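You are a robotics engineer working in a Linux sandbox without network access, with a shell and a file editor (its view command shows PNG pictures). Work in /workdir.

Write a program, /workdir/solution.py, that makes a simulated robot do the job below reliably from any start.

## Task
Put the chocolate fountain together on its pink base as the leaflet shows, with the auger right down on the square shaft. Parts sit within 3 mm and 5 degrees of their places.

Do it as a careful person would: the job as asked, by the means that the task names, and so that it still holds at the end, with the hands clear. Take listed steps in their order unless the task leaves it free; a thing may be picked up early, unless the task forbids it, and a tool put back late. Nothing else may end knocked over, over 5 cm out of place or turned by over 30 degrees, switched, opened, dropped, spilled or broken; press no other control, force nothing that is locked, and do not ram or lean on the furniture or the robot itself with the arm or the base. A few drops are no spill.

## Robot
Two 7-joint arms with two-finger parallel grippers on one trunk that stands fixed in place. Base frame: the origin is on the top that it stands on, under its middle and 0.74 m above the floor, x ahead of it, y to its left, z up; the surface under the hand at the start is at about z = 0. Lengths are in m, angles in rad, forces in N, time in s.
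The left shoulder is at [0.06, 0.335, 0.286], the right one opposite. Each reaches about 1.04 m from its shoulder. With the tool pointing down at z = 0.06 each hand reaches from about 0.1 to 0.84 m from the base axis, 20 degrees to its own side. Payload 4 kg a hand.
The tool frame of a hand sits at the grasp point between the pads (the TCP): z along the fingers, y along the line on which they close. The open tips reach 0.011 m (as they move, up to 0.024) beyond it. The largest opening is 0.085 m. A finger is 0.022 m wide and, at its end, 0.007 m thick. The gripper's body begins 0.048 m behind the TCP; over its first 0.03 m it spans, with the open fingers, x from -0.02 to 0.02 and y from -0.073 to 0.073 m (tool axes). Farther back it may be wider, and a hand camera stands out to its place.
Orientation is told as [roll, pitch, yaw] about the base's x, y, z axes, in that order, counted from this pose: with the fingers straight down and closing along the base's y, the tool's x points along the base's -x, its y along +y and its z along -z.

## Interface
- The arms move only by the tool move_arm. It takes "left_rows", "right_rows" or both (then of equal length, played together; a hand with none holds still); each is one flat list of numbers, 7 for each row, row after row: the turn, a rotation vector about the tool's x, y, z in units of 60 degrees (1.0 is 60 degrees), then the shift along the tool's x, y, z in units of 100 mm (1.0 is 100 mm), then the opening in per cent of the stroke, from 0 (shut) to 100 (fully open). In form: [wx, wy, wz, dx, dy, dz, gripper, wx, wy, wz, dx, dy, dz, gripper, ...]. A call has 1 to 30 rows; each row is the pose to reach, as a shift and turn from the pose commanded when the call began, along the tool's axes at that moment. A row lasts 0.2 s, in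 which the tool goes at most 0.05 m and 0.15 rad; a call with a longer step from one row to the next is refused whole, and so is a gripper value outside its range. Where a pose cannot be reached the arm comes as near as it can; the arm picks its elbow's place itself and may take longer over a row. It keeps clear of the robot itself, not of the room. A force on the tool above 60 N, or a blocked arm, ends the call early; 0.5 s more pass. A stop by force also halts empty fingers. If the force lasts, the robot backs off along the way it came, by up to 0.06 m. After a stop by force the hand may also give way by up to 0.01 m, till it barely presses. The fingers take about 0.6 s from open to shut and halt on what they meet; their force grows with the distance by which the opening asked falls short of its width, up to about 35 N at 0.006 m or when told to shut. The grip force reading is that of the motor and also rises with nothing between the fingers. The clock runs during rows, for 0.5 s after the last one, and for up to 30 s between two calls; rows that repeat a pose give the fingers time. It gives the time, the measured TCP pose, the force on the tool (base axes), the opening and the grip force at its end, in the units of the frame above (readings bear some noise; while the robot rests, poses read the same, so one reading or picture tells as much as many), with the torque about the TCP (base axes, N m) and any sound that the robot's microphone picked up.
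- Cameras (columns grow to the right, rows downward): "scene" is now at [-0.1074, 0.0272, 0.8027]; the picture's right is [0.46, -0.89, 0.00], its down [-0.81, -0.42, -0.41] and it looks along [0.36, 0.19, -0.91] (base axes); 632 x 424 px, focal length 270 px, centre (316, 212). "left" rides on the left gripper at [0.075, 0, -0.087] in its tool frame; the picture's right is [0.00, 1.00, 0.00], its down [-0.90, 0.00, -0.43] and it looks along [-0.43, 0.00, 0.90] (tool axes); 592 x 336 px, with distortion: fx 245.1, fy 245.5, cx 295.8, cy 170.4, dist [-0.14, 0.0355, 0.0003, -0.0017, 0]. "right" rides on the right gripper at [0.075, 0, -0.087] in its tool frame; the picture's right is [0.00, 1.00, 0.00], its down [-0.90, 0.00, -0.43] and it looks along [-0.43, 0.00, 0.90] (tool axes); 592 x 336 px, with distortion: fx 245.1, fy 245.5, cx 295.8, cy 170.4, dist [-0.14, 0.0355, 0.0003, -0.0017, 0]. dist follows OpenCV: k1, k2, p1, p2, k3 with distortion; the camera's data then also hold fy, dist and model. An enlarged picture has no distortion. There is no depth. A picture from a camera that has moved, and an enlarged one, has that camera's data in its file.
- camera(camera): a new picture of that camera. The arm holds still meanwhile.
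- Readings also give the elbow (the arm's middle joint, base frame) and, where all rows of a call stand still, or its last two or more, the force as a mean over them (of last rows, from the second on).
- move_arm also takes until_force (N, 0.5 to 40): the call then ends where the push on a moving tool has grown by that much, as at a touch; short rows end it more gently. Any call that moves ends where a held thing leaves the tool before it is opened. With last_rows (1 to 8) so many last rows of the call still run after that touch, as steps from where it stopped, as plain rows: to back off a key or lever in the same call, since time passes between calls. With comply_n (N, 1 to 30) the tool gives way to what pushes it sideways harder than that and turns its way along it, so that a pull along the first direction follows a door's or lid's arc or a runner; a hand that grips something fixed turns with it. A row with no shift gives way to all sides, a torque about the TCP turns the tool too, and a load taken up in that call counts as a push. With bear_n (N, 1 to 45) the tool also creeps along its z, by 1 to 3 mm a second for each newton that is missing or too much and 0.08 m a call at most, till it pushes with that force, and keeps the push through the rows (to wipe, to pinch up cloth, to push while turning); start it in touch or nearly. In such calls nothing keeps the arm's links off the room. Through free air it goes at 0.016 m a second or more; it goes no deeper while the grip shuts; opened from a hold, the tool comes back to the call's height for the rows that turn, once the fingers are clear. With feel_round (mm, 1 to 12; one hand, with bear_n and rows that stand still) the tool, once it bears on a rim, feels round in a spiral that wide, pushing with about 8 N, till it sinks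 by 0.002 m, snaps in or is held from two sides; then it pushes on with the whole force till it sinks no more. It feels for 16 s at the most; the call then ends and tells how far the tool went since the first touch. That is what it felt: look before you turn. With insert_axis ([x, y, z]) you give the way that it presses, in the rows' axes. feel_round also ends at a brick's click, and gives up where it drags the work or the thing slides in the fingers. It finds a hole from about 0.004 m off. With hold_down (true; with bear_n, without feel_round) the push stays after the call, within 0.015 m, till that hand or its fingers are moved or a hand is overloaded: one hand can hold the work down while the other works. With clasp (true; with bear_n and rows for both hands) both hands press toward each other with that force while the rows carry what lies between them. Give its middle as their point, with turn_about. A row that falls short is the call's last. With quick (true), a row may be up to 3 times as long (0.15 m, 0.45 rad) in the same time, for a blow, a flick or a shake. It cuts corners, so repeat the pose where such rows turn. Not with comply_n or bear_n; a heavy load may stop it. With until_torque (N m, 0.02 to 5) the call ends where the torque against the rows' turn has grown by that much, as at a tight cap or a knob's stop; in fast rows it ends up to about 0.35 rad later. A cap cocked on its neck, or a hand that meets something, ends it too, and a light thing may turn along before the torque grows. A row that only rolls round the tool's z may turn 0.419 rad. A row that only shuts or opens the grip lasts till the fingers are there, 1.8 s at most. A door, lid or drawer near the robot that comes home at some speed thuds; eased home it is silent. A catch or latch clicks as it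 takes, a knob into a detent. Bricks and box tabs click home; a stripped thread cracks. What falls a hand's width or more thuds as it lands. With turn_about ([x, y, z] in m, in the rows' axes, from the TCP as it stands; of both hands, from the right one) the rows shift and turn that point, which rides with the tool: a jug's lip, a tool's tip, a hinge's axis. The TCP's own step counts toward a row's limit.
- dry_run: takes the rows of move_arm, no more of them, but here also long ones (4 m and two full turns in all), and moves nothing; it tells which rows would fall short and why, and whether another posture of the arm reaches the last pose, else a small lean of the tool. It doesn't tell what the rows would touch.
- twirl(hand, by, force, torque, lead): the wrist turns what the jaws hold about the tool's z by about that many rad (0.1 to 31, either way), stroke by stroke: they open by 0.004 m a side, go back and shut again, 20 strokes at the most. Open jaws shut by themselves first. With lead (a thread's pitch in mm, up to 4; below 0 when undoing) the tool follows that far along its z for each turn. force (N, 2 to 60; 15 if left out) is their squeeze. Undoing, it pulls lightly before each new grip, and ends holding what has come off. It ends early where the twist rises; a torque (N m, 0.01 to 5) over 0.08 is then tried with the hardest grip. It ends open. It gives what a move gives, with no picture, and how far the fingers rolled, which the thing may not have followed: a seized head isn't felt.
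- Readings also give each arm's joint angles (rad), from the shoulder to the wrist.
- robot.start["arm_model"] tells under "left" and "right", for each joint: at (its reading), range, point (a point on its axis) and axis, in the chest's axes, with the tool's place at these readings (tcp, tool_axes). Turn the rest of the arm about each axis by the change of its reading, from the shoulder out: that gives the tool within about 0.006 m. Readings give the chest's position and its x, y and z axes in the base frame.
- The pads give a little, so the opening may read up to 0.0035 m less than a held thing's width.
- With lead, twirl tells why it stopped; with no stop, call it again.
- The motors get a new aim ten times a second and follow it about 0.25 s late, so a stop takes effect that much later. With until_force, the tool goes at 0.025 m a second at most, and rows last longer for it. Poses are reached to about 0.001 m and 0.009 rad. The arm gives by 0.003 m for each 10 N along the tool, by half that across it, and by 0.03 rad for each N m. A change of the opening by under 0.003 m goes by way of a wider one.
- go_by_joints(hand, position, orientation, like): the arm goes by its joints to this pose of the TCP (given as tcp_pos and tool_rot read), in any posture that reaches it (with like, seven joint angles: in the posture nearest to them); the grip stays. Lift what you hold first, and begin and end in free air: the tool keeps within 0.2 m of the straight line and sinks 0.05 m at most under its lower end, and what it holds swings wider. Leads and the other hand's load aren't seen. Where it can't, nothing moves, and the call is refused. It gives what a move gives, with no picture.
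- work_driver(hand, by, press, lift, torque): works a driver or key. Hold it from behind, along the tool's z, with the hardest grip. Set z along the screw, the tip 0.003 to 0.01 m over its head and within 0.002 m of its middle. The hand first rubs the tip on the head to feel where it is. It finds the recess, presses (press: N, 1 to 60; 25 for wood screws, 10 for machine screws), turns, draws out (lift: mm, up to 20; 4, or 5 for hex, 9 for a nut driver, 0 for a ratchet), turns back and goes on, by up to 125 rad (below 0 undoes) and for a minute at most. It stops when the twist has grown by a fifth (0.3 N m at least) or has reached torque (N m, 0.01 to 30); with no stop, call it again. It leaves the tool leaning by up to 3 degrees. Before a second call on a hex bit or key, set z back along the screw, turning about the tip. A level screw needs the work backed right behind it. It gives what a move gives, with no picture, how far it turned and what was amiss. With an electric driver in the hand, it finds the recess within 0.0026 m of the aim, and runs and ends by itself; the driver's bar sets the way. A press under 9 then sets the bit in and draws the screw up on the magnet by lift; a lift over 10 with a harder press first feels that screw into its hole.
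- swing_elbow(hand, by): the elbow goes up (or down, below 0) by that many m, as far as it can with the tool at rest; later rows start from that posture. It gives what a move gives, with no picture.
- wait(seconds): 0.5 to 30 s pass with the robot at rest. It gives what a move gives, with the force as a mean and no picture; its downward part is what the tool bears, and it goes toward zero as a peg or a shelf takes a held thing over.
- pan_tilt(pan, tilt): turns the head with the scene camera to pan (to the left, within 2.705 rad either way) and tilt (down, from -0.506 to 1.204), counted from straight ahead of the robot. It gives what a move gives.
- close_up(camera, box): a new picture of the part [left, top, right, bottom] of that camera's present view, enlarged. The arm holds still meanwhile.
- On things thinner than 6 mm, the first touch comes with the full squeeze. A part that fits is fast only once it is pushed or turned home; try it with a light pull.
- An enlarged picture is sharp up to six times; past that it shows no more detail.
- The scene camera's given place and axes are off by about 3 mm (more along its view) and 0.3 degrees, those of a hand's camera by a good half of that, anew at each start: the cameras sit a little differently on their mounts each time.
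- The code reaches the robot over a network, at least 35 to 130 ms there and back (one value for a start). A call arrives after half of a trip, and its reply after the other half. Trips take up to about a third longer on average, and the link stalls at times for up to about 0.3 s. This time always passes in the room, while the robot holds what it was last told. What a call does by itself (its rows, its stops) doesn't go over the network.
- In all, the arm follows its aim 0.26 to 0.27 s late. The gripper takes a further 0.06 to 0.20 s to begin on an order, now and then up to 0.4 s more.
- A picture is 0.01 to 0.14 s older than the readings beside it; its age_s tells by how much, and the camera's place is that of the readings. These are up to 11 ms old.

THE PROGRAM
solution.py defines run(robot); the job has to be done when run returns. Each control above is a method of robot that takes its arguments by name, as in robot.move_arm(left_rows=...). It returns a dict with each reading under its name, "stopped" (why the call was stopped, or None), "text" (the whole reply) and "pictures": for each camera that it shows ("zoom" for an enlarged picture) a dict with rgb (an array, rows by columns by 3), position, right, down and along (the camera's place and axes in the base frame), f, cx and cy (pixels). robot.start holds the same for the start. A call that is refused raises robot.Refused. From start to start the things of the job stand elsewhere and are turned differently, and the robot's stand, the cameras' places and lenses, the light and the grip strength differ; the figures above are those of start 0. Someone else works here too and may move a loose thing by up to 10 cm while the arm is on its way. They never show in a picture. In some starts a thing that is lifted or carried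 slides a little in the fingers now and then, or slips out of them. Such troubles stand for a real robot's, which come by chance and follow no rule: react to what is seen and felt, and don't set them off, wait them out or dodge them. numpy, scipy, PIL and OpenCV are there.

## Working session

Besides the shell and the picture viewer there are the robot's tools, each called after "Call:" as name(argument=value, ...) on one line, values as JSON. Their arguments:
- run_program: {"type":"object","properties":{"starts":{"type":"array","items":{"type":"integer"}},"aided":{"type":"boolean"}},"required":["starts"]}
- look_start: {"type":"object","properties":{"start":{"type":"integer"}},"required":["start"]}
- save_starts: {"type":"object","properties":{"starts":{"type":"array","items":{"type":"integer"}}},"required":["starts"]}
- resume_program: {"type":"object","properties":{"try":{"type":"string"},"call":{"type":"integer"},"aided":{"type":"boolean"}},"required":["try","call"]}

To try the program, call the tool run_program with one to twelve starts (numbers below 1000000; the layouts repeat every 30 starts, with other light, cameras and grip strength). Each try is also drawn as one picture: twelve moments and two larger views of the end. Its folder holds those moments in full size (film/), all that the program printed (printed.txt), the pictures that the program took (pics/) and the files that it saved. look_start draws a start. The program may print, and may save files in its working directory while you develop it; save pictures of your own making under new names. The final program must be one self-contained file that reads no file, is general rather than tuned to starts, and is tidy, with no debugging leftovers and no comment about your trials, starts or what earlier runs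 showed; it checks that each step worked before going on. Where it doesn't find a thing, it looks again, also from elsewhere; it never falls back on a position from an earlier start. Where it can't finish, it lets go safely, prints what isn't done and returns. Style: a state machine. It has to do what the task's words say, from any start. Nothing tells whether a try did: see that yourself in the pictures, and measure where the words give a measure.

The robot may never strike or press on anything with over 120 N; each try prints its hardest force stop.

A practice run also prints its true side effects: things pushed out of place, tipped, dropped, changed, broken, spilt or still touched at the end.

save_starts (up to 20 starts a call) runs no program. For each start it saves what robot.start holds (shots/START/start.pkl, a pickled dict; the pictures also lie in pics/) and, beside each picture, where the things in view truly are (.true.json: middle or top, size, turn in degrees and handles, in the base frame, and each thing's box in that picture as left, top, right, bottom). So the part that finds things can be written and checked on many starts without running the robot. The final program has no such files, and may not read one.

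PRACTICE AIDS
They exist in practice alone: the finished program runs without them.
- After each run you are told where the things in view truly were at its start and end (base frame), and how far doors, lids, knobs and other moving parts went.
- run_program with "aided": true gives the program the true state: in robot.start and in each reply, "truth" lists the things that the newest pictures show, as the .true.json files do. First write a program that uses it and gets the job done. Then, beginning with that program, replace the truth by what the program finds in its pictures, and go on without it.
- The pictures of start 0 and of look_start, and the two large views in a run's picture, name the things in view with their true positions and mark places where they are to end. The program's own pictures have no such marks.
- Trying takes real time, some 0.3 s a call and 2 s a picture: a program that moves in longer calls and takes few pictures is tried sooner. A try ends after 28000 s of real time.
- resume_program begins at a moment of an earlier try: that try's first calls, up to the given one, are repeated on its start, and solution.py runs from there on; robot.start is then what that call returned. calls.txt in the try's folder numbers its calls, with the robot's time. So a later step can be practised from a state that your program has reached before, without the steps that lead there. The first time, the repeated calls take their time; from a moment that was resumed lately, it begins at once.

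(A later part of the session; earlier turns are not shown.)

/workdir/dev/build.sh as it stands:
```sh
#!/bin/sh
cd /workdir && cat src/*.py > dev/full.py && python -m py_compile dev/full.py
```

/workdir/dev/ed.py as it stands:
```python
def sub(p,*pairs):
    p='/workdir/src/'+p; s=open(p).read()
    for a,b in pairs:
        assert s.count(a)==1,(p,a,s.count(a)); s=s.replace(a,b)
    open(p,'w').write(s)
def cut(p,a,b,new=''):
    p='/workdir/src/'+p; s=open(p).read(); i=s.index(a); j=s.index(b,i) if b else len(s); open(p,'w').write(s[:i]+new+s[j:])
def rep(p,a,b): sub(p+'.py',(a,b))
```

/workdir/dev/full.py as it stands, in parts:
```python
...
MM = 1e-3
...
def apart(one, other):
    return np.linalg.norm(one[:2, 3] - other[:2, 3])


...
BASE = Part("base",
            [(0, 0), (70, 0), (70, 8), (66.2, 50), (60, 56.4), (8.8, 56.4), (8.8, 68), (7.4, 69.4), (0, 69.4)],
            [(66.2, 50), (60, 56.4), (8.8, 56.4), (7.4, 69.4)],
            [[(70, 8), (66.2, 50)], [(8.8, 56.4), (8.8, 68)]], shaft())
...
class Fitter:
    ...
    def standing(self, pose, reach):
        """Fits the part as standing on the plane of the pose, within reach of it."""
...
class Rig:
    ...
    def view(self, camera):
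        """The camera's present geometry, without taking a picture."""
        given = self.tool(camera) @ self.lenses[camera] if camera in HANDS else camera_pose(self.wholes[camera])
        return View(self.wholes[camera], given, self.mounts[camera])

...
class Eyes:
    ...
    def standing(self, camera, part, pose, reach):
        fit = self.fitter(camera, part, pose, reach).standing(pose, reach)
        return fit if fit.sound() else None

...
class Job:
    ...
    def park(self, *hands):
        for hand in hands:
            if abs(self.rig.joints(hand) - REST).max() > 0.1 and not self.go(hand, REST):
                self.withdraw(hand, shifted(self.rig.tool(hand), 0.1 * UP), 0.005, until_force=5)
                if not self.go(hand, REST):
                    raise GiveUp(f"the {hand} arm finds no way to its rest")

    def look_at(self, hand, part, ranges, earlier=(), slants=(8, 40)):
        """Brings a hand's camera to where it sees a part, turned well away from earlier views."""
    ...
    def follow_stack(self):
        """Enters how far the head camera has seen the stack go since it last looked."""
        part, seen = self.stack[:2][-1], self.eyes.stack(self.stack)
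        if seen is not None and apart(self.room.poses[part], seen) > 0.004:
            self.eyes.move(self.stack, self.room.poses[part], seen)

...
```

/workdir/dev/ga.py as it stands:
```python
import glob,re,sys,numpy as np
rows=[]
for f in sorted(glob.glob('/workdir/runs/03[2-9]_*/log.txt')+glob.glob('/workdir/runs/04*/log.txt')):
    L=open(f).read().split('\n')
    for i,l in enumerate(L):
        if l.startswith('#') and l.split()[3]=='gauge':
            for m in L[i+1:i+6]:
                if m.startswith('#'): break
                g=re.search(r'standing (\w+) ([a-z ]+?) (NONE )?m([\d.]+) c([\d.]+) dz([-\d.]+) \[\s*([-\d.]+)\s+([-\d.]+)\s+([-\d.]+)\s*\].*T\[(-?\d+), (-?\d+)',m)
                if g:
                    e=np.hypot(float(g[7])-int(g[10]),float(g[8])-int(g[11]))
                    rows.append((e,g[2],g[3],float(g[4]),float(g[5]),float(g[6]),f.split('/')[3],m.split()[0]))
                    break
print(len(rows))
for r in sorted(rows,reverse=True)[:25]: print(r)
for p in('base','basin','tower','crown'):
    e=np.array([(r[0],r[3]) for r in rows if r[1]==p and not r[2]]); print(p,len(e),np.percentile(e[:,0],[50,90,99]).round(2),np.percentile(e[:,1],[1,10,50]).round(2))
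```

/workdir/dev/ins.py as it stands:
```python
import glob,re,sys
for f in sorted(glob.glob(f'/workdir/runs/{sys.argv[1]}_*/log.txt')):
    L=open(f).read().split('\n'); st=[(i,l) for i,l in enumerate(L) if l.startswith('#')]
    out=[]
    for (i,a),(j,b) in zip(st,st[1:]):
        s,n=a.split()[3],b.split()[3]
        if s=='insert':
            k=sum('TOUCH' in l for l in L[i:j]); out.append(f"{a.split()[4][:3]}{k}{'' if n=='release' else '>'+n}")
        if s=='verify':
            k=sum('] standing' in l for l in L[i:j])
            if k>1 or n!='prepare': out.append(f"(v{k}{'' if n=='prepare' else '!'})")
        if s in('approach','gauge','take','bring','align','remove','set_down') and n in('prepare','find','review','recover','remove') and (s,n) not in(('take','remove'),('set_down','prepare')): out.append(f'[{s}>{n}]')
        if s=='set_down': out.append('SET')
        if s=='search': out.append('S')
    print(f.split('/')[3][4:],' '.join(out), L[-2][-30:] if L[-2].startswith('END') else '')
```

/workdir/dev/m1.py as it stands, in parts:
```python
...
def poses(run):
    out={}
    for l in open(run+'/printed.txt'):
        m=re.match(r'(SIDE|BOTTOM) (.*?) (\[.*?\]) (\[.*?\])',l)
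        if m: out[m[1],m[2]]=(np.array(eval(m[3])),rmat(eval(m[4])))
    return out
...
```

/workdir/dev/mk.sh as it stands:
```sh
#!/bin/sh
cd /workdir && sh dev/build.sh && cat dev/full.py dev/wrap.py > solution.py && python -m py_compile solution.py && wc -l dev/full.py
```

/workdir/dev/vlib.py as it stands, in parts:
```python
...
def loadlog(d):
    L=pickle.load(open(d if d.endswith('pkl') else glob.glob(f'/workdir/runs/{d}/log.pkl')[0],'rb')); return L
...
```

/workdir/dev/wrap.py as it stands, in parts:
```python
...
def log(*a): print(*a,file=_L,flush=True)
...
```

View /workdir/pics/b.png

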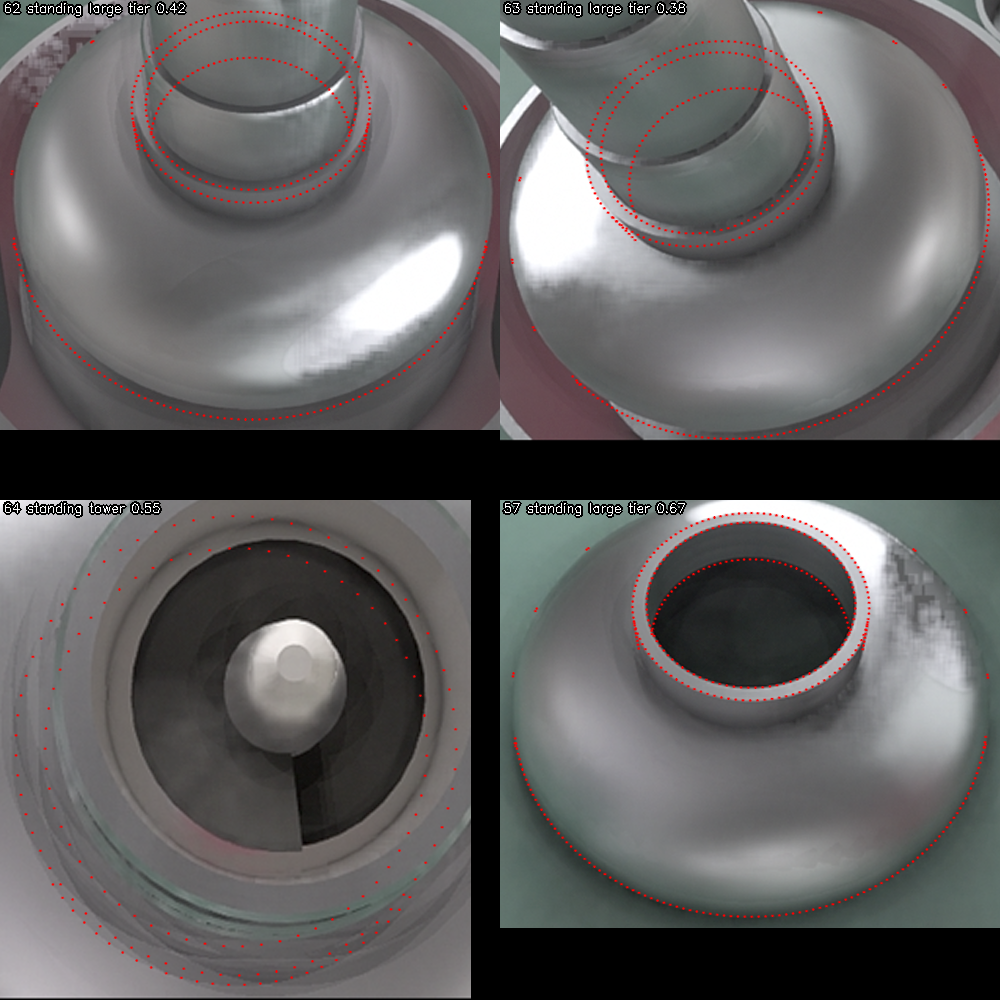

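View /workdir/pics/a.png

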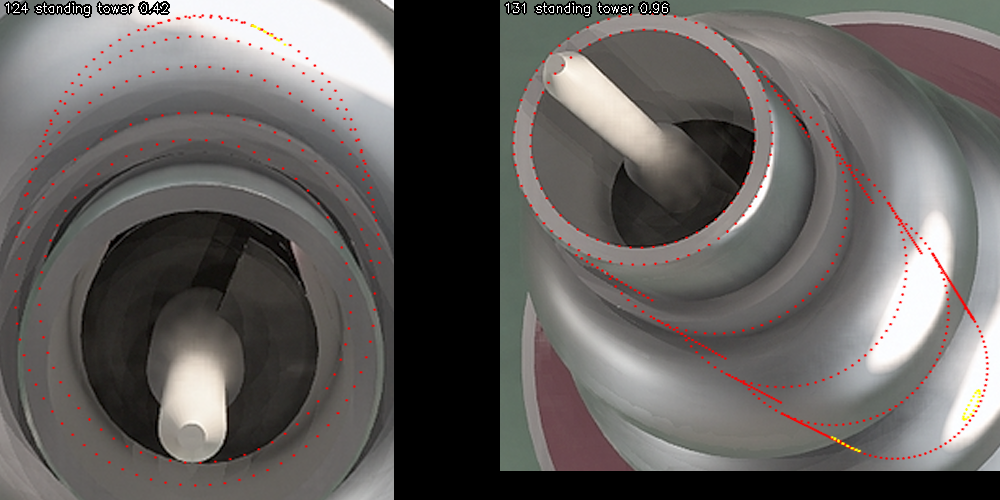

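```bash
cd /workdir/dev; cat > gb.py <<'E'
from vlib import *
import glob,os
rows=[]
for f in sorted(glob.glob('/workdir/runs/03[2-9]_*/log.pkl')):
    try: L=loadlog(f.split('/')[3])
    except Exception as e: print(f,e); continue
    P=L['pics'] if isinstance(L,dict) else L
    for i,p in enumerate(P):
        if p['state']=='gauge' and p['part']=='tower' and p['truth']:
            v=np.array(p['data']['position'])-(p['pose'][:3,3]+[0,0,.11])
            sl=np.degrees(np.arctan2(np.hypot(*v[:2]),v[2]))
            e=np.linalg.norm(p['pose'][:2,3]-p['truth']['centre'][:2])*1000
            d=np.linalg.norm(p['pose'][:2,3]-p['room']['tower'][:2,3])*1000
            rows.append((sl,np.linalg.norm(v),e,p['match'],d))
R=np.array(rows); print(len(R))
for a,b in((0,12),(12,16),(16,20),(20,25),(25,30),(30,40),(40,50),(50,90)):
    r=R[(R[:,0]>=a)&(R[:,0]<b)]
    if len(r): print(a,b,len(r),'err',r[:,2].mean().round(2),r[:,2].max().round(2),'match',r[:,3].mean().round(2),r[:,3].min().round(2),'diff',np.sort(r[:,4])[-3:].round(1))
E
python gb.py; grep -n "def views" -A22 ../src/f_plan.py
```

```text
185
0 12 50 err 1.25 6.67 match 0.73 0.42 diff [1.4 6.4 6.5]
12 16 33 err 1.08 2.0 match 0.73 0.57 diff [1.  1.1 2. ]
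16 20 32 err 1.0 1.81 match 0.76 0.52 diff [0.9 1.  1.6]
20 25 27 err 1.07 1.8 match 0.74 0.52 diff [1.2 1.2 1.3]
25 30 5 err 1.4 1.83 match 0.8 0.71 diff [0.6 0.7 6.5]
30 40 24 err 1.15 2.26 match 0.67 0.46 diff [1.2 1.7 5.8]
40 50 11 err 1.07 2.21 match 0.57 0.47 diff [0.8 0.8 0.9]
50 90 3 err 1.0 1.42 match 0.62 0.6 diff [0.7 0.9 1.4]
138:    def views(self, hand, point, ranges, slants, count=600):
139-        """Free postures whose camera sees a point from these ranges and slants; their cameras' poses and costs."""
140-        draw = self.random.uniform
141-        tilt = draw(-10, 50, count) * DEG
142-        axes = about_z(draw(-np.pi, np.pi, count)) @ turn(np.multiply.outer(tilt, (0, 1, 0))) @ FINGERS_DOWN
143-        sight = unit(np.stack([draw(-0.4, 0.4, count), draw(-0.35, -0.05, count), np.ones(count)], -1))
144-        eyes = frame(axes=axes) @ self.rig.lenses[hand]
145-        way = (eyes[:, :3, :3] @ sight[..., None])[..., 0]
146-        eyes[:, :3, 3] = point - way * draw(*ranges, (count, 1))
147-        slant = np.arccos(-way[:, 2]) / DEG
148-        eyes = eyes[(slant > slants[0]) & (slant < slants[1])]
149-        arm, tools = self.rig.arms[hand], eyes @ np.linalg.inv(self.rig.lenses[hand])
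150-        here = self.rig.joints(hand)
151-        near, left = arm.solve(np.tile(here, (len(tools), 1)), tools, 22)
152-        joints, fine = self.postures(hand, tools)
153-        joints, eyes = np.vstack([near, joints]), np.vstack([eyes, eyes])
154-        fine = np.append((left < 0.002) & (arm.freedom(near) > 0.1), fine)
155-        joints, eyes = joints[fine], eyes[fine]
156-        costs = 3 * dread(self.gap(hand, joints) - 0.015, 0.04) + dread(arm.freedom(joints), 0.4)
157-        costs += 0.3 * np.linalg.norm((joints - here) * (1, 1, 1, 1, 0.7, 0.7, 0.3), axis=1)
158-        fine = np.isfinite(costs)
159-        return joints[fine], eyes[fine], costs[fine]
160-
```

```bash
cd /workdir/dev; python - <<'E'
from ed import rep
rep('i_job','''        """Measures the stack with the hand that is to put the next part on."""
        if self.gauged_by != self.hand:
            self.look_at(self.hand, self.anchor, (0.14, 0.22))
        fit = self.eyes.standing(self.hand, self.anchor, self.room.poses[self.anchor], 0.005)
        if not fit:
            self.park(self.hand)
            self.follow_stack()
            return self.prepare
        if self.anchor is not BASE or apart(fit.pose, self.room.poses[BASE]) > MM:
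            self.room.poses[self.anchor] = fit.pose
        return self.approach
''','''        """Measures the stack with the hand that is to put the next part on, till two findings agree."""
        findings, earlier = [self.room.poses[self.anchor]], []
        for _ in range(3):
            if earlier or self.gauged_by != self.hand:
                self.look_at(self.hand, self.anchor, (0.14, 0.22), earlier, (17, 40))
            earlier.append(self.rig.view(self.hand).pose)
            fit = self.eyes.standing(self.hand, self.anchor, findings[0], 0.005)
            if not fit:
                break
            if any(apart(fit.pose, finding) < 0.0025 for finding in findings):
                if self.anchor is not BASE or apart(fit.pose, findings[0]) > MM:
                    self.room.poses[self.anchor] = fit.pose
                return self.approach
            findings.append(fit.pose)
        self.park(self.hand)
        self.follow_stack()
        return self.prepare
''')
E
cd ..; sh dev/mk.sh
```

```text
2196 dev/full.py
```

Call:
run_program(starts=[134,135,137,138,139,150,151,152,153,154,155,156], aided=true)

```text
start 134: the program ran to its end; ended at 806 s after 381 calls; force stops 0; side effects: none; picture: runs/039_start134/film.png
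truly, at the start (base frame, m): fountain base middle [0.153, 0.117, 0.042], turned 80.0 degrees; fountain basin middle [0.259, 0.339, 0.018], turned 92.0 degrees; fountain auger middle [0.333, 0.475, 0.083], turned -87.0 degrees; fountain tower middle [0.16, 0.498, 0.078], turned 134.0 degrees; large fountain tier middle [0.386, 0.022, 0.018], turned 2.0 degrees; middle fountain tier middle [0.19, -0.13, 0.016], turned 97.0 degrees; small fountain tier middle [0.239, -0.381, 0.015], turned -116.0 degrees; fountain crown middle [0.403, 0.186, 0.014], turned -102.0 degrees; auger stabiliser middle [0.29, -0.292, 0.017], turned 159.0 degrees; leaflet middle [0.58, 0.057, 0.133], turned -93.0 degrees
truly, at the end (base frame, m): fountain base middle [0.153, 0.117, 0.042], turned 80.0 degrees; fountain basin middle [0.153, 0.117, 0.074], turned 161.0 degrees; fountain auger middle [0.153, 0.117, 0.152], turned -99.0 degrees; fountain tower middle [0.153, 0.117, 0.138], turned 114.0 degrees; large fountain tier middle [0.152, 0.117, 0.118], turned -51.0 degrees; middle fountain tier middle [0.153, 0.117, 0.154], turned 74.0 degrees; small fountain tier middle [0.153, 0.117, 0.187], turned 168.0 degrees; fountain crown middle [0.154, 0.117, 0.219], turned -11.0 degrees; auger stabiliser middle [0.154, 0.117, 0.235], turned -130.0 degrees
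The fountain is together.
done 8 real 1 inj 0

start 135: the program ran to its end; ended at 741 s after 330 calls; force stops 0; side effects: none; picture: runs/039_start135/film.png
truly, at the start (base frame, m): fountain base middle [0.252, 0.213, 0.042], turned 102.0 degrees; fountain basin middle [0.268, 0.406, 0.018], turned -93.0 degrees; fountain auger middle [0.413, 0.646, 0.083], turned -76.0 degrees; large fountain tier middle [0.251, 0.047, 0.018], turned -85.0 degrees; middle fountain tier middle [0.166, -0.118, 0.016], turned 52.0 degrees; small fountain tier middle [0.29, -0.321, 0.015], turned -164.0 degrees; fountain crown middle [0.497, 0.468, 0.014], turned -58.0 degrees; auger stabiliser middle [0.352, -0.125, 0.017], turned -92.0 degrees; leaflet middle [0.482, 0.142, 0.133], turned -91.0 degrees
truly, at the end (base frame, m): fountain base middle [0.252, 0.213, 0.042], turned 102.0 degrees; fountain basin middle [0.252, 0.213, 0.074], turned -25.0 degrees; fountain auger middle [0.252, 0.213, 0.152], turned -78.0 degrees; fountain tower middle [0.252, 0.214, 0.138], turned 175.0 degrees; large fountain tier middle [0.252, 0.213, 0.118], turned -88.0 degrees; middle fountain tier middle [0.251, 0.214, 0.154], turned 19.0 degrees; small fountain tier middle [0.252, 0.213, 0.187], turned -158.0 degrees; fountain crown middle [0.252, 0.212, 0.219], turned 177.0 degrees; auger stabiliser middle [0.252, 0.213, 0.235], turned -90.0 degrees
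The fountain is together.
done 8 real 0 inj 0

start 137: the program ran to its end; ended at 822 s after 385 calls; force stops 0; side effects: none; picture: runs/039_start137/film.png
truly, at the start (base frame, m): fountain base middle [0.302, 0.013, 0.042], turned 85.0 degrees; fountain basin middle [0.22, 0.229, 0.018], turned -78.0 degrees; fountain auger middle [0.202, 0.412, 0.083], turned -116.0 degrees; fountain tower middle [0.391, 0.427, 0.078], turned -178.0 degrees; large fountain tier middle [0.121, -0.15, 0.018], turned 7.0 degrees; middle fountain tier middle [0.506, -0.336, 0.016], turned 179.0 degrees; small fountain tier middle [0.302, -0.151, 0.015], turned -93.0 degrees; fountain crown middle [0.375, 0.296, 0.014], turned -60.0 degrees; auger stabiliser middle [0.403, -0.133, 0.017], turned -43.0 degrees; leaflet middle [0.561, 0.022, 0.133], turned -92.0 degrees
truly, at the end (base frame, m): fountain base middle [0.302, 0.013, 0.042], turned 85.0 degrees; fountain basin middle [0.302, 0.013, 0.074], turned -112.0 degrees; fountain auger middle [0.302, 0.013, 0.152], turned 175.0 degrees; fountain tower middle [0.302, 0.013, 0.138], turned 39.0 degrees; large fountain tier middle [0.302, 0.012, 0.118], turned 49.0 degrees; middle fountain tier middle [0.303, 0.013, 0.154], turned -139.0 degrees; small fountain tier middle [0.302, 0.013, 0.187], turned -41.0 degrees; fountain crown middle [0.302, 0.013, 0.219], turned -51.0 degrees; auger stabiliser middle [0.302, 0.013, 0.235], turned -54.0 degrees
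The fountain is together.
done 8 real 1 inj 0

start 138: the program ran to its end; ended at 731 s after 346 calls; force stops 0; side effects: none; picture: runs/039_start138/film.png
truly, at the start (base frame, m): fountain base middle [0.155, -0.04, 0.042], turned -154.0 degrees; fountain basin middle [0.282, 0.213, 0.018], turned 89.0 degrees; fountain auger middle [0.161, 0.348, 0.083], turned -66.0 degrees; fountain tower middle [0.508, 0.205, 0.078], turned 72.0 degrees; large fountain tier middle [0.209, -0.217, 0.018], turned -99.0 degrees; middle fountain tier middle [0.206, -0.382, 0.016], turned -98.0 degrees; small fountain tier middle [0.315, -0.586, 0.015], turned 76.0 degrees; fountain crown middle [0.305, 0.38, 0.014], turned -109.0 degrees; auger stabiliser middle [0.323, -0.216, 0.017], turned -90.0 degrees; leaflet middle [0.528, -0.143, 0.133], turned -84.0 degrees
truly, at the end (base frame, m): fountain base middle [0.155, -0.04, 0.042], turned -154.0 degrees; fountain basin middle [0.155, -0.039, 0.074], turned 156.0 degrees; fountain auger middle [0.155, -0.04, 0.152], turned 26.0 degrees; fountain tower middle [0.155, -0.039, 0.138], turned 140.0 degrees; large fountain tier middle [0.154, -0.039, 0.118], turned -80.0 degrees; middle fountain tier middle [0.155, -0.039, 0.154], turned -136.0 degrees; small fountain tier middle [0.154, -0.039, 0.187], turned 1.0 degrees; fountain crown middle [0.154, -0.039, 0.219], turned -151.0 degrees; auger stabiliser middle [0.154, -0.04, 0.235], turned -95.0 degrees
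The fountain is together.
done 8 real 0 inj 0

start 139: the program ran to its end; ended at 801 s after 376 calls; force stops 0; side effects: none; picture: runs/039_start139/film.png
truly, at the start (base frame, m): fountain base middle [0.3, 0.01, 0.042], turned -96.0 degrees; fountain basin middle [0.3, 0.193, 0.018], turned -95.0 degrees; fountain auger middle [0.263, 0.467, 0.083], turned -88.0 degrees; large fountain tier middle [0.215, -0.147, 0.018], turned -93.0 degrees; middle fountain tier middle [0.38, -0.212, 0.016], turned 99.0 degrees; small fountain tier middle [0.22, -0.279, 0.015], turned -48.0 degrees; fountain crown middle [0.158, 0.247, 0.014], turned -2.0 degrees; auger stabiliser middle [0.416, -0.322, 0.017], turned 113.0 degrees; leaflet middle [0.559, 0.075, 0.133], turned -89.0 degrees
truly, at the end (base frame, m): fountain base middle [0.3, 0.01, 0.042], turned -96.0 degrees; fountain basin middle [0.299, 0.009, 0.074], turned -107.0 degrees; fountain auger middle [0.3, 0.01, 0.152], turned -7.0 degrees; fountain tower middle [0.299, 0.011, 0.138], turned 104.0 degrees; large fountain tier middle [0.3, 0.01, 0.118], turned -122.0 degrees; middle fountain tier middle [0.299, 0.011, 0.154], turned 85.0 degrees; small fountain tier middle [0.299, 0.011, 0.187], turned -22.0 degrees; fountain crown middle [0.3, 0.011, 0.219], turned 23.0 degrees; auger stabiliser middle [0.3, 0.011, 0.235], turned 137.0 degrees
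The fountain is together.
done 8 real 0 inj 0

start 150: the program ran to its end; ended at 913 s after 398 calls; force stops 0; side effects: none; picture: runs/039_start150/film.png
truly, at the start (base frame, m): fountain base middle [0.147, 0.201, 0.042], turned -1.0 degrees; fountain basin middle [0.224, 0.433, 0.018], turned 81.0 degrees; fountain auger middle [0.376, 0.555, 0.083], turned -59.0 degrees; fountain tower middle [0.307, 0.249, 0.078], turned -26.0 degrees; large fountain tier middle [0.26, 0.042, 0.018], turned -97.0 degrees; middle fountain tier middle [0.295, -0.145, 0.016], turned -124.0 degrees; small fountain tier middle [0.114, -0.229, 0.015], turned -2.0 degrees; fountain crown middle [0.175, 0.661, 0.014], turned -137.0 degrees; auger stabiliser middle [0.351, 0.171, 0.017], turned 17.0 degrees; leaflet middle [0.599, 0.272, 0.133], turned -89.0 degrees
truly, at the end (base frame, m): fountain base middle [0.147, 0.201, 0.042], turned -1.0 degrees; fountain basin middle [0.147, 0.201, 0.074], turned 165.0 degrees; fountain auger middle [0.147, 0.2, 0.152], turned -1.0 degrees; fountain tower middle [0.146, 0.201, 0.138], turned -5.0 degrees; large fountain tier middle [0.146, 0.201, 0.118], turned -110.0 degrees; middle fountain tier middle [0.146, 0.202, 0.154], turned -156.0 degrees; small fountain tier middle [0.147, 0.201, 0.187], turned -33.0 degrees; fountain crown middle [0.147, 0.2, 0.219], turned 46.0 degrees; auger stabiliser middle [0.147, 0.201, 0.235], turned 80.0 degrees
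The fountain is together.
done 8 real 1 inj 0

start 151: the program ran to its end; ended at 736 s after 357 calls; force stops 0; side effects: none; picture: runs/039_start151/film.png
truly, at the start (base frame, m): fountain base middle [0.303, 0.123, 0.042], turned -82.0 degrees; fountain basin middle [0.265, 0.33, 0.018], turned -92.0 degrees; fountain auger middle [0.343, 0.543, 0.083], turned -92.0 degrees; fountain tower middle [0.406, 0.506, 0.078], turned -5.0 degrees; large fountain tier middle [0.131, 0.053, 0.018], turned -12.0 degrees; middle fountain tier middle [0.093, -0.158, 0.016], turned 64.0 degrees; small fountain tier middle [0.314, -0.387, 0.015], turned 143.0 degrees; fountain crown middle [0.47, 0.363, 0.014], turned -2.0 degrees; auger stabiliser middle [0.249, -0.225, 0.017], turned 1.0 degrees; leaflet middle [0.578, 0.083, 0.133], turned -102.0 degrees
truly, at the end (base frame, m): fountain base middle [0.303, 0.123, 0.042], turned -82.0 degrees; fountain basin middle [0.303, 0.122, 0.074], turned -104.0 degrees; fountain auger middle [0.303, 0.122, 0.152], turned -82.0 degrees; fountain tower middle [0.304, 0.123, 0.138], turned -39.0 degrees; large fountain tier middle [0.304, 0.123, 0.118], turned -25.0 degrees; middle fountain tier middle [0.304, 0.123, 0.154], turned 6.0 degrees; small fountain tier middle [0.304, 0.123, 0.187], turned -138.0 degrees; fountain crown middle [0.304, 0.123, 0.219], turned -62.0 degrees; auger stabiliser middle [0.303, 0.122, 0.235], turned 54.0 degrees
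The fountain is together.
done 8 real 1 inj 0

start 152: the program ran to its end; ended at 802 s after 358 calls; force stops 0; side effects: none; picture: runs/039_start152/film.png
truly, at the start (base frame, m): fountain base middle [0.243, 0.269, 0.042], turned -59.0 degrees; fountain basin middle [0.236, 0.507, 0.018], turned -179.0 degrees; fountain auger middle [0.148, 0.625, 0.083], turned -71.0 degrees; fountain tower middle [0.444, 0.518, 0.078], turned -142.0 degrees; large fountain tier middle [0.205, 0.077, 0.018], turned -90.0 degrees; middle fountain tier middle [0.359, -0.001, 0.016], turned 89.0 degrees; small fountain tier middle [0.171, -0.297, 0.015], turned 103.0 degrees; fountain crown middle [0.273, 0.687, 0.014], turned -61.0 degrees; auger stabiliser middle [0.413, -0.232, 0.017], turned 115.0 degrees; leaflet middle [0.585, 0.209, 0.133], turned -85.0 degrees
truly, at the end (base frame, m): fountain base middle [0.243, 0.269, 0.042], turned -59.0 degrees; fountain basin middle [0.243, 0.268, 0.074], turned -135.0 degrees; fountain auger middle [0.243, 0.269, 0.152], turned -60.0 degrees; fountain tower middle [0.244, 0.269, 0.138], turned 125.0 degrees; large fountain tier middle [0.243, 0.269, 0.118], turned -44.0 degrees; middle fountain tier middle [0.243, 0.268, 0.154], turned 136.0 degrees; small fountain tier middle [0.243, 0.269, 0.187], turned 93.0 degrees; fountain crown middle [0.243, 0.268, 0.219], turned -133.0 degrees; auger stabiliser middle [0.244, 0.27, 0.235], turned 132.0 degrees
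The fountain is together.
done 8 real 1 inj 0

start 153: the program ran to its end; ended at 766 s after 354 calls; force stops 0; side effects: none; picture: runs/039_start153/film.png
truly, at the start (base frame, m): fountain base middle [0.15, 0.152, 0.042], turned 176.0 degrees; fountain basin middle [0.346, 0.211, 0.018], turned 11.0 degrees; fountain tower middle [0.379, 0.379, 0.078], turned -119.0 degrees; large fountain tier middle [0.359, 0.023, 0.018], turned -171.0 degrees; middle fountain tier middle [0.485, -0.19, 0.016], turned 3.0 degrees; small fountain tier middle [0.222, -0.376, 0.015], turned -39.0 degrees; fountain crown middle [0.369, 0.538, 0.014], turned -6.0 degrees; auger stabiliser middle [0.353, -0.103, 0.017], turned 174.0 degrees; leaflet middle [0.574, 0.119, 0.133], turned -86.0 degrees
truly, at the end (base frame, m): fountain base middle [0.15, 0.152, 0.042], turned 176.0 degrees; fountain basin middle [0.149, 0.153, 0.074], turned 37.0 degrees; fountain auger middle [0.149, 0.153, 0.152], turned 176.0 degrees; fountain tower middle [0.149, 0.153, 0.138], turned -163.0 degrees; large fountain tier middle [0.148, 0.152, 0.118], turned -153.0 degrees; middle fountain tier middle [0.149, 0.153, 0.154], turned 31.0 degrees; small fountain tier middle [0.149, 0.153, 0.187], turned -94.0 degrees; fountain crown middle [0.149, 0.152, 0.219], turned -95.0 degrees; auger stabiliser middle [0.149, 0.152, 0.235], turned -171.0 degrees
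The fountain is together.
done 8 real 0 inj 0

start 154: the program ran to its end; ended at 748 s after 337 calls; force stops 0; side effects: none; picture: runs/039_start154/film.png
truly, at the start (base frame, m): fountain base middle [0.224, 0.008, 0.042], turned 36.0 degrees; fountain basin middle [0.285, 0.2, 0.018], turned -90.0 degrees; fountain auger middle [0.275, 0.43, 0.083], turned -55.0 degrees; fountain tower middle [0.255, 0.505, 0.078], turned -21.0 degrees; large fountain tier middle [0.249, -0.174, 0.018], turned -78.0 degrees; middle fountain tier middle [0.383, -0.259, 0.016], turned -92.0 degrees; small fountain tier middle [0.205, -0.46, 0.015], turned 84.0 degrees; fountain crown middle [0.283, 0.354, 0.014], turned 80.0 degrees; auger stabiliser middle [0.228, -0.357, 0.017], turned 97.0 degrees; leaflet middle [0.543, 0.119, 0.133], turned -106.0 degrees
truly, at the end (base frame, m): fountain base middle [0.224, 0.008, 0.042], turned 36.0 degrees; fountain basin middle [0.224, 0.008, 0.074], turned -79.0 degrees; fountain auger middle [0.224, 0.008, 0.152], turned -54.0 degrees; fountain tower middle [0.224, 0.008, 0.138], turned -106.0 degrees; large fountain tier middle [0.224, 0.007, 0.118], turned -108.0 degrees; middle fountain tier middle [0.223, 0.008, 0.154], turned -85.0 degrees; small fountain tier middle [0.224, 0.007, 0.187], turned -120.0 degrees; fountain crown middle [0.224, 0.007, 0.219], turned 31.0 degrees; auger stabiliser middle [0.225, 0.008, 0.235], turned -174.0 degrees
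The fountain is together.
done 8 real 0 inj 0

start 155: the program ran to its end; ended at 826 s after 371 calls; force stops 0; side effects: none; picture: runs/039_start155/film.png
truly, at the start (base frame, m): fountain base middle [0.175, -0.168, 0.042], turned 46.0 degrees; fountain basin middle [0.27, 0.105, 0.018], turned 165.0 degrees; fountain auger middle [0.289, 0.288, 0.083], turned -93.0 degrees; fountain tower middle [0.142, 0.404, 0.078], turned -85.0 degrees; large fountain tier middle [0.461, -0.475, 0.018], turned -67.0 degrees; middle fountain tier middle [0.215, -0.352, 0.016], turned -169.0 degrees; small fountain tier middle [0.297, -0.53, 0.015], turned -127.0 degrees; fountain crown middle [0.426, 0.353, 0.014], turned 46.0 degrees; auger stabiliser middle [0.37, -0.352, 0.017], turned 166.0 degrees; leaflet middle [0.581, -0.139, 0.133], turned -98.0 degrees
truly, at the end (base frame, m): fountain base middle [0.175, -0.168, 0.042], turned 46.0 degrees; fountain basin middle [0.175, -0.168, 0.074], turned 158.0 degrees; fountain auger middle [0.175, -0.168, 0.152], turned -134.0 degrees; fountain tower middle [0.174, -0.168, 0.138], turned 113.0 degrees; large fountain tier middle [0.174, -0.168, 0.118], turned -138.0 degrees; middle fountain tier middle [0.174, -0.168, 0.154], turned -140.0 degrees; small fountain tier middle [0.175, -0.168, 0.187], turned 154.0 degrees; fountain crown middle [0.175, -0.168, 0.219], turned -14.0 degrees; auger stabiliser middle [0.176, -0.168, 0.235], turned 163.0 degrees
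The fountain is together.
done 8 real 0 inj 0

start 156: the program ran to its end; ended at 1238 s after 555 calls; force stops 0; side effects: none; picture: runs/039_start156/film.png
truly, at the start (base frame, m): fountain base middle [0.276, 0.145, 0.042], turned -156.0 degrees; fountain basin middle [0.359, 0.378, 0.018], turned -172.0 degrees; fountain auger middle [0.224, 0.454, 0.083], turned -72.0 degrees; fountain tower middle [0.396, 0.546, 0.078], turned 94.0 degrees; large fountain tier middle [0.274, -0.045, 0.018], turned -104.0 degrees; middle fountain tier middle [0.082, -0.166, 0.016], turned -148.0 degrees; small fountain tier middle [0.348, -0.217, 0.015], turned 97.0 degrees; auger stabiliser middle [0.246, -0.326, 0.017], turned 107.0 degrees; leaflet middle [0.567, 0.009, 0.133], turned -99.0 degrees
truly, at the end (base frame, m): fountain base middle [0.276, 0.145, 0.042], turned -156.0 degrees; fountain basin middle [0.277, 0.145, 0.074], turned -115.0 degrees; fountain auger middle [0.276, 0.145, 0.152], turned 24.0 degrees; fountain tower middle [0.276, 0.146, 0.138], turned -17.0 degrees; large fountain tier middle [0.276, 0.146, 0.118], turned -103.0 degrees; middle fountain tier middle [0.276, 0.146, 0.154], turned 142.0 degrees; small fountain tier middle [0.276, 0.145, 0.187], turned 54.0 degrees; fountain crown middle [0.275, 0.146, 0.219], turned 164.0 degrees; auger stabiliser middle [0.275, 0.145, 0.235], turned 148.0 degrees
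The fountain is together.
done 8 real 3 inj 0
```

```bash
cd /workdir; cp -r src dev/src_v9; python dev/ins.py 039; grep -h "REAL DROP" runs/039_*/log.txt; python dev/ga.py | head -5; grep -c "" runs/039_*/log.txt | head -0; for d in runs/039_*; do awk '/^#/{if(s=="gauge"&&n>1)print FILENAME,l,n; s=$4;l=$0;n=0} /standing/{n++}' $d/log.txt; done
```

```text
start134 S [approach>find] bas1 aug2>ease tow1 (v1!) tow1 lar1 mid1 [bring>recover] sma1 cro1 sta1 (v1!) sta1 125 pics cpu 84.17501842899999
start135 S bas1 aug1>ease tow1 (v2) lar1 mid1 sma1 cro7 [approach>find] sta1 alls 108 pics cpu 79.093599505
start137 bas1 [bring>recover] SET aug2>ease tow1 lar1 mid1 sma1 cro1 sta1 (v1!) sta1 (v1!) sta1 lls 141 pics cpu 133.229512246
start138 bas1 aug2>ease tow1 lar1 mid1 [approach>find] sma1 cro1 sta1 119 pics cpu 89.82637744099999
start139 S bas1 aug2>ease tow1 [approach>find] lar1 mid1 sma1 cro1 sta1 (v1!) sta1 (v1!) sta1 alls 121 pics cpu 80.493217492
start150 S bas1 aug2>ease tow1 (v1!) tow1 (v1!) tow1 lar7 mid1 [bring>recover] sma1 cro1 sta1 (v1!) sta1 lls 120 pics cpu 115.460390078
start151 bas1 aug2>ease tow1 (v1!) tow1 lar3 mid1 [bring>recover] sma1 cro1 sta1 alls 124 pics cpu 91.905995664
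start152 S bas1 aug2>ease tow1 (v1!) tow1 lar2 mid1 sma1 [bring>recover] cro1 sta1 130 pics cpu 85.90101212799999
start153 S bas1 aug2>ease tow1 (v1!) tow1 [approach>find] lar1 mid1 sma1 cro1 sta1 (v1!) sta1 (v1!) sta1 (v1!) sta1 115 pics cpu 82.69057025800001
start154 S bas1 aug1>ease tow1 (v1!) tow1 lar1 mid1 sma1 (v2) cro1 sta1 alls 117 pics cpu 83.617525681
start155 S bas1 aug2>ease tow1 (v1!) tow1 (v1!) tow1 lar1 mid1 sma1 cro1 sta1 (v1!) sta1 alls 100 pics cpu 84.736400444
start156 S bas1 [bring>recover] aug2>ease tow1 lar1 mid1 sma1 [bring>recover] S cro1 [bring>recover] [approach>find] sta1 (v1!) sta1 (v1!) sta1 (v1!) sta1 (v1!) sta1 lls 199 pics cpu 210.417384368
   #267 !! REAL DROP small tier bring [ 186.01 -282.12   40.08] y175 l0.1
   #109 !! REAL DROP auger bring [276.76 276.4  150.77] y-178 l0.3
   #282 !! REAL DROP small tier bring [287.57 -64.95  19.32] y104 l0.2
   #261 !! REAL DROP small tier bring [ 351.13 -237.43   19.93] y-74 l0.4
   #288 !! REAL DROP crown bring [335.79 582.2   19.99] y71 l0.4
   #102 !! REAL DROP auger bring [258.72 330.33 148.76] y-97 l0.6
   #305 !! REAL DROP crown bring [220.94 467.04  20.41] y-50 l0.3
   #429 !! REAL DROP stabiliser bring [359.27 -56.13  19.9 ] y-74 l0.1
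528
(np.float64(6.676114139227999), 'tower', None, 0.42, 0.44, -2.9, '038_start132', '[124]')
(np.float64(5.612067355262206), 'tower', None, 0.55, 1.0, 2.6, '034_start98', '[64]')
(np.float64(2.6515844319953232), 'tower', None, 0.59, 0.58, 0.5, '039_start155', '[54]')
(np.float64(2.3888281646028893), 'tower', None, 0.7, 0.45, 2.0, '034_start104', '[69]')
```

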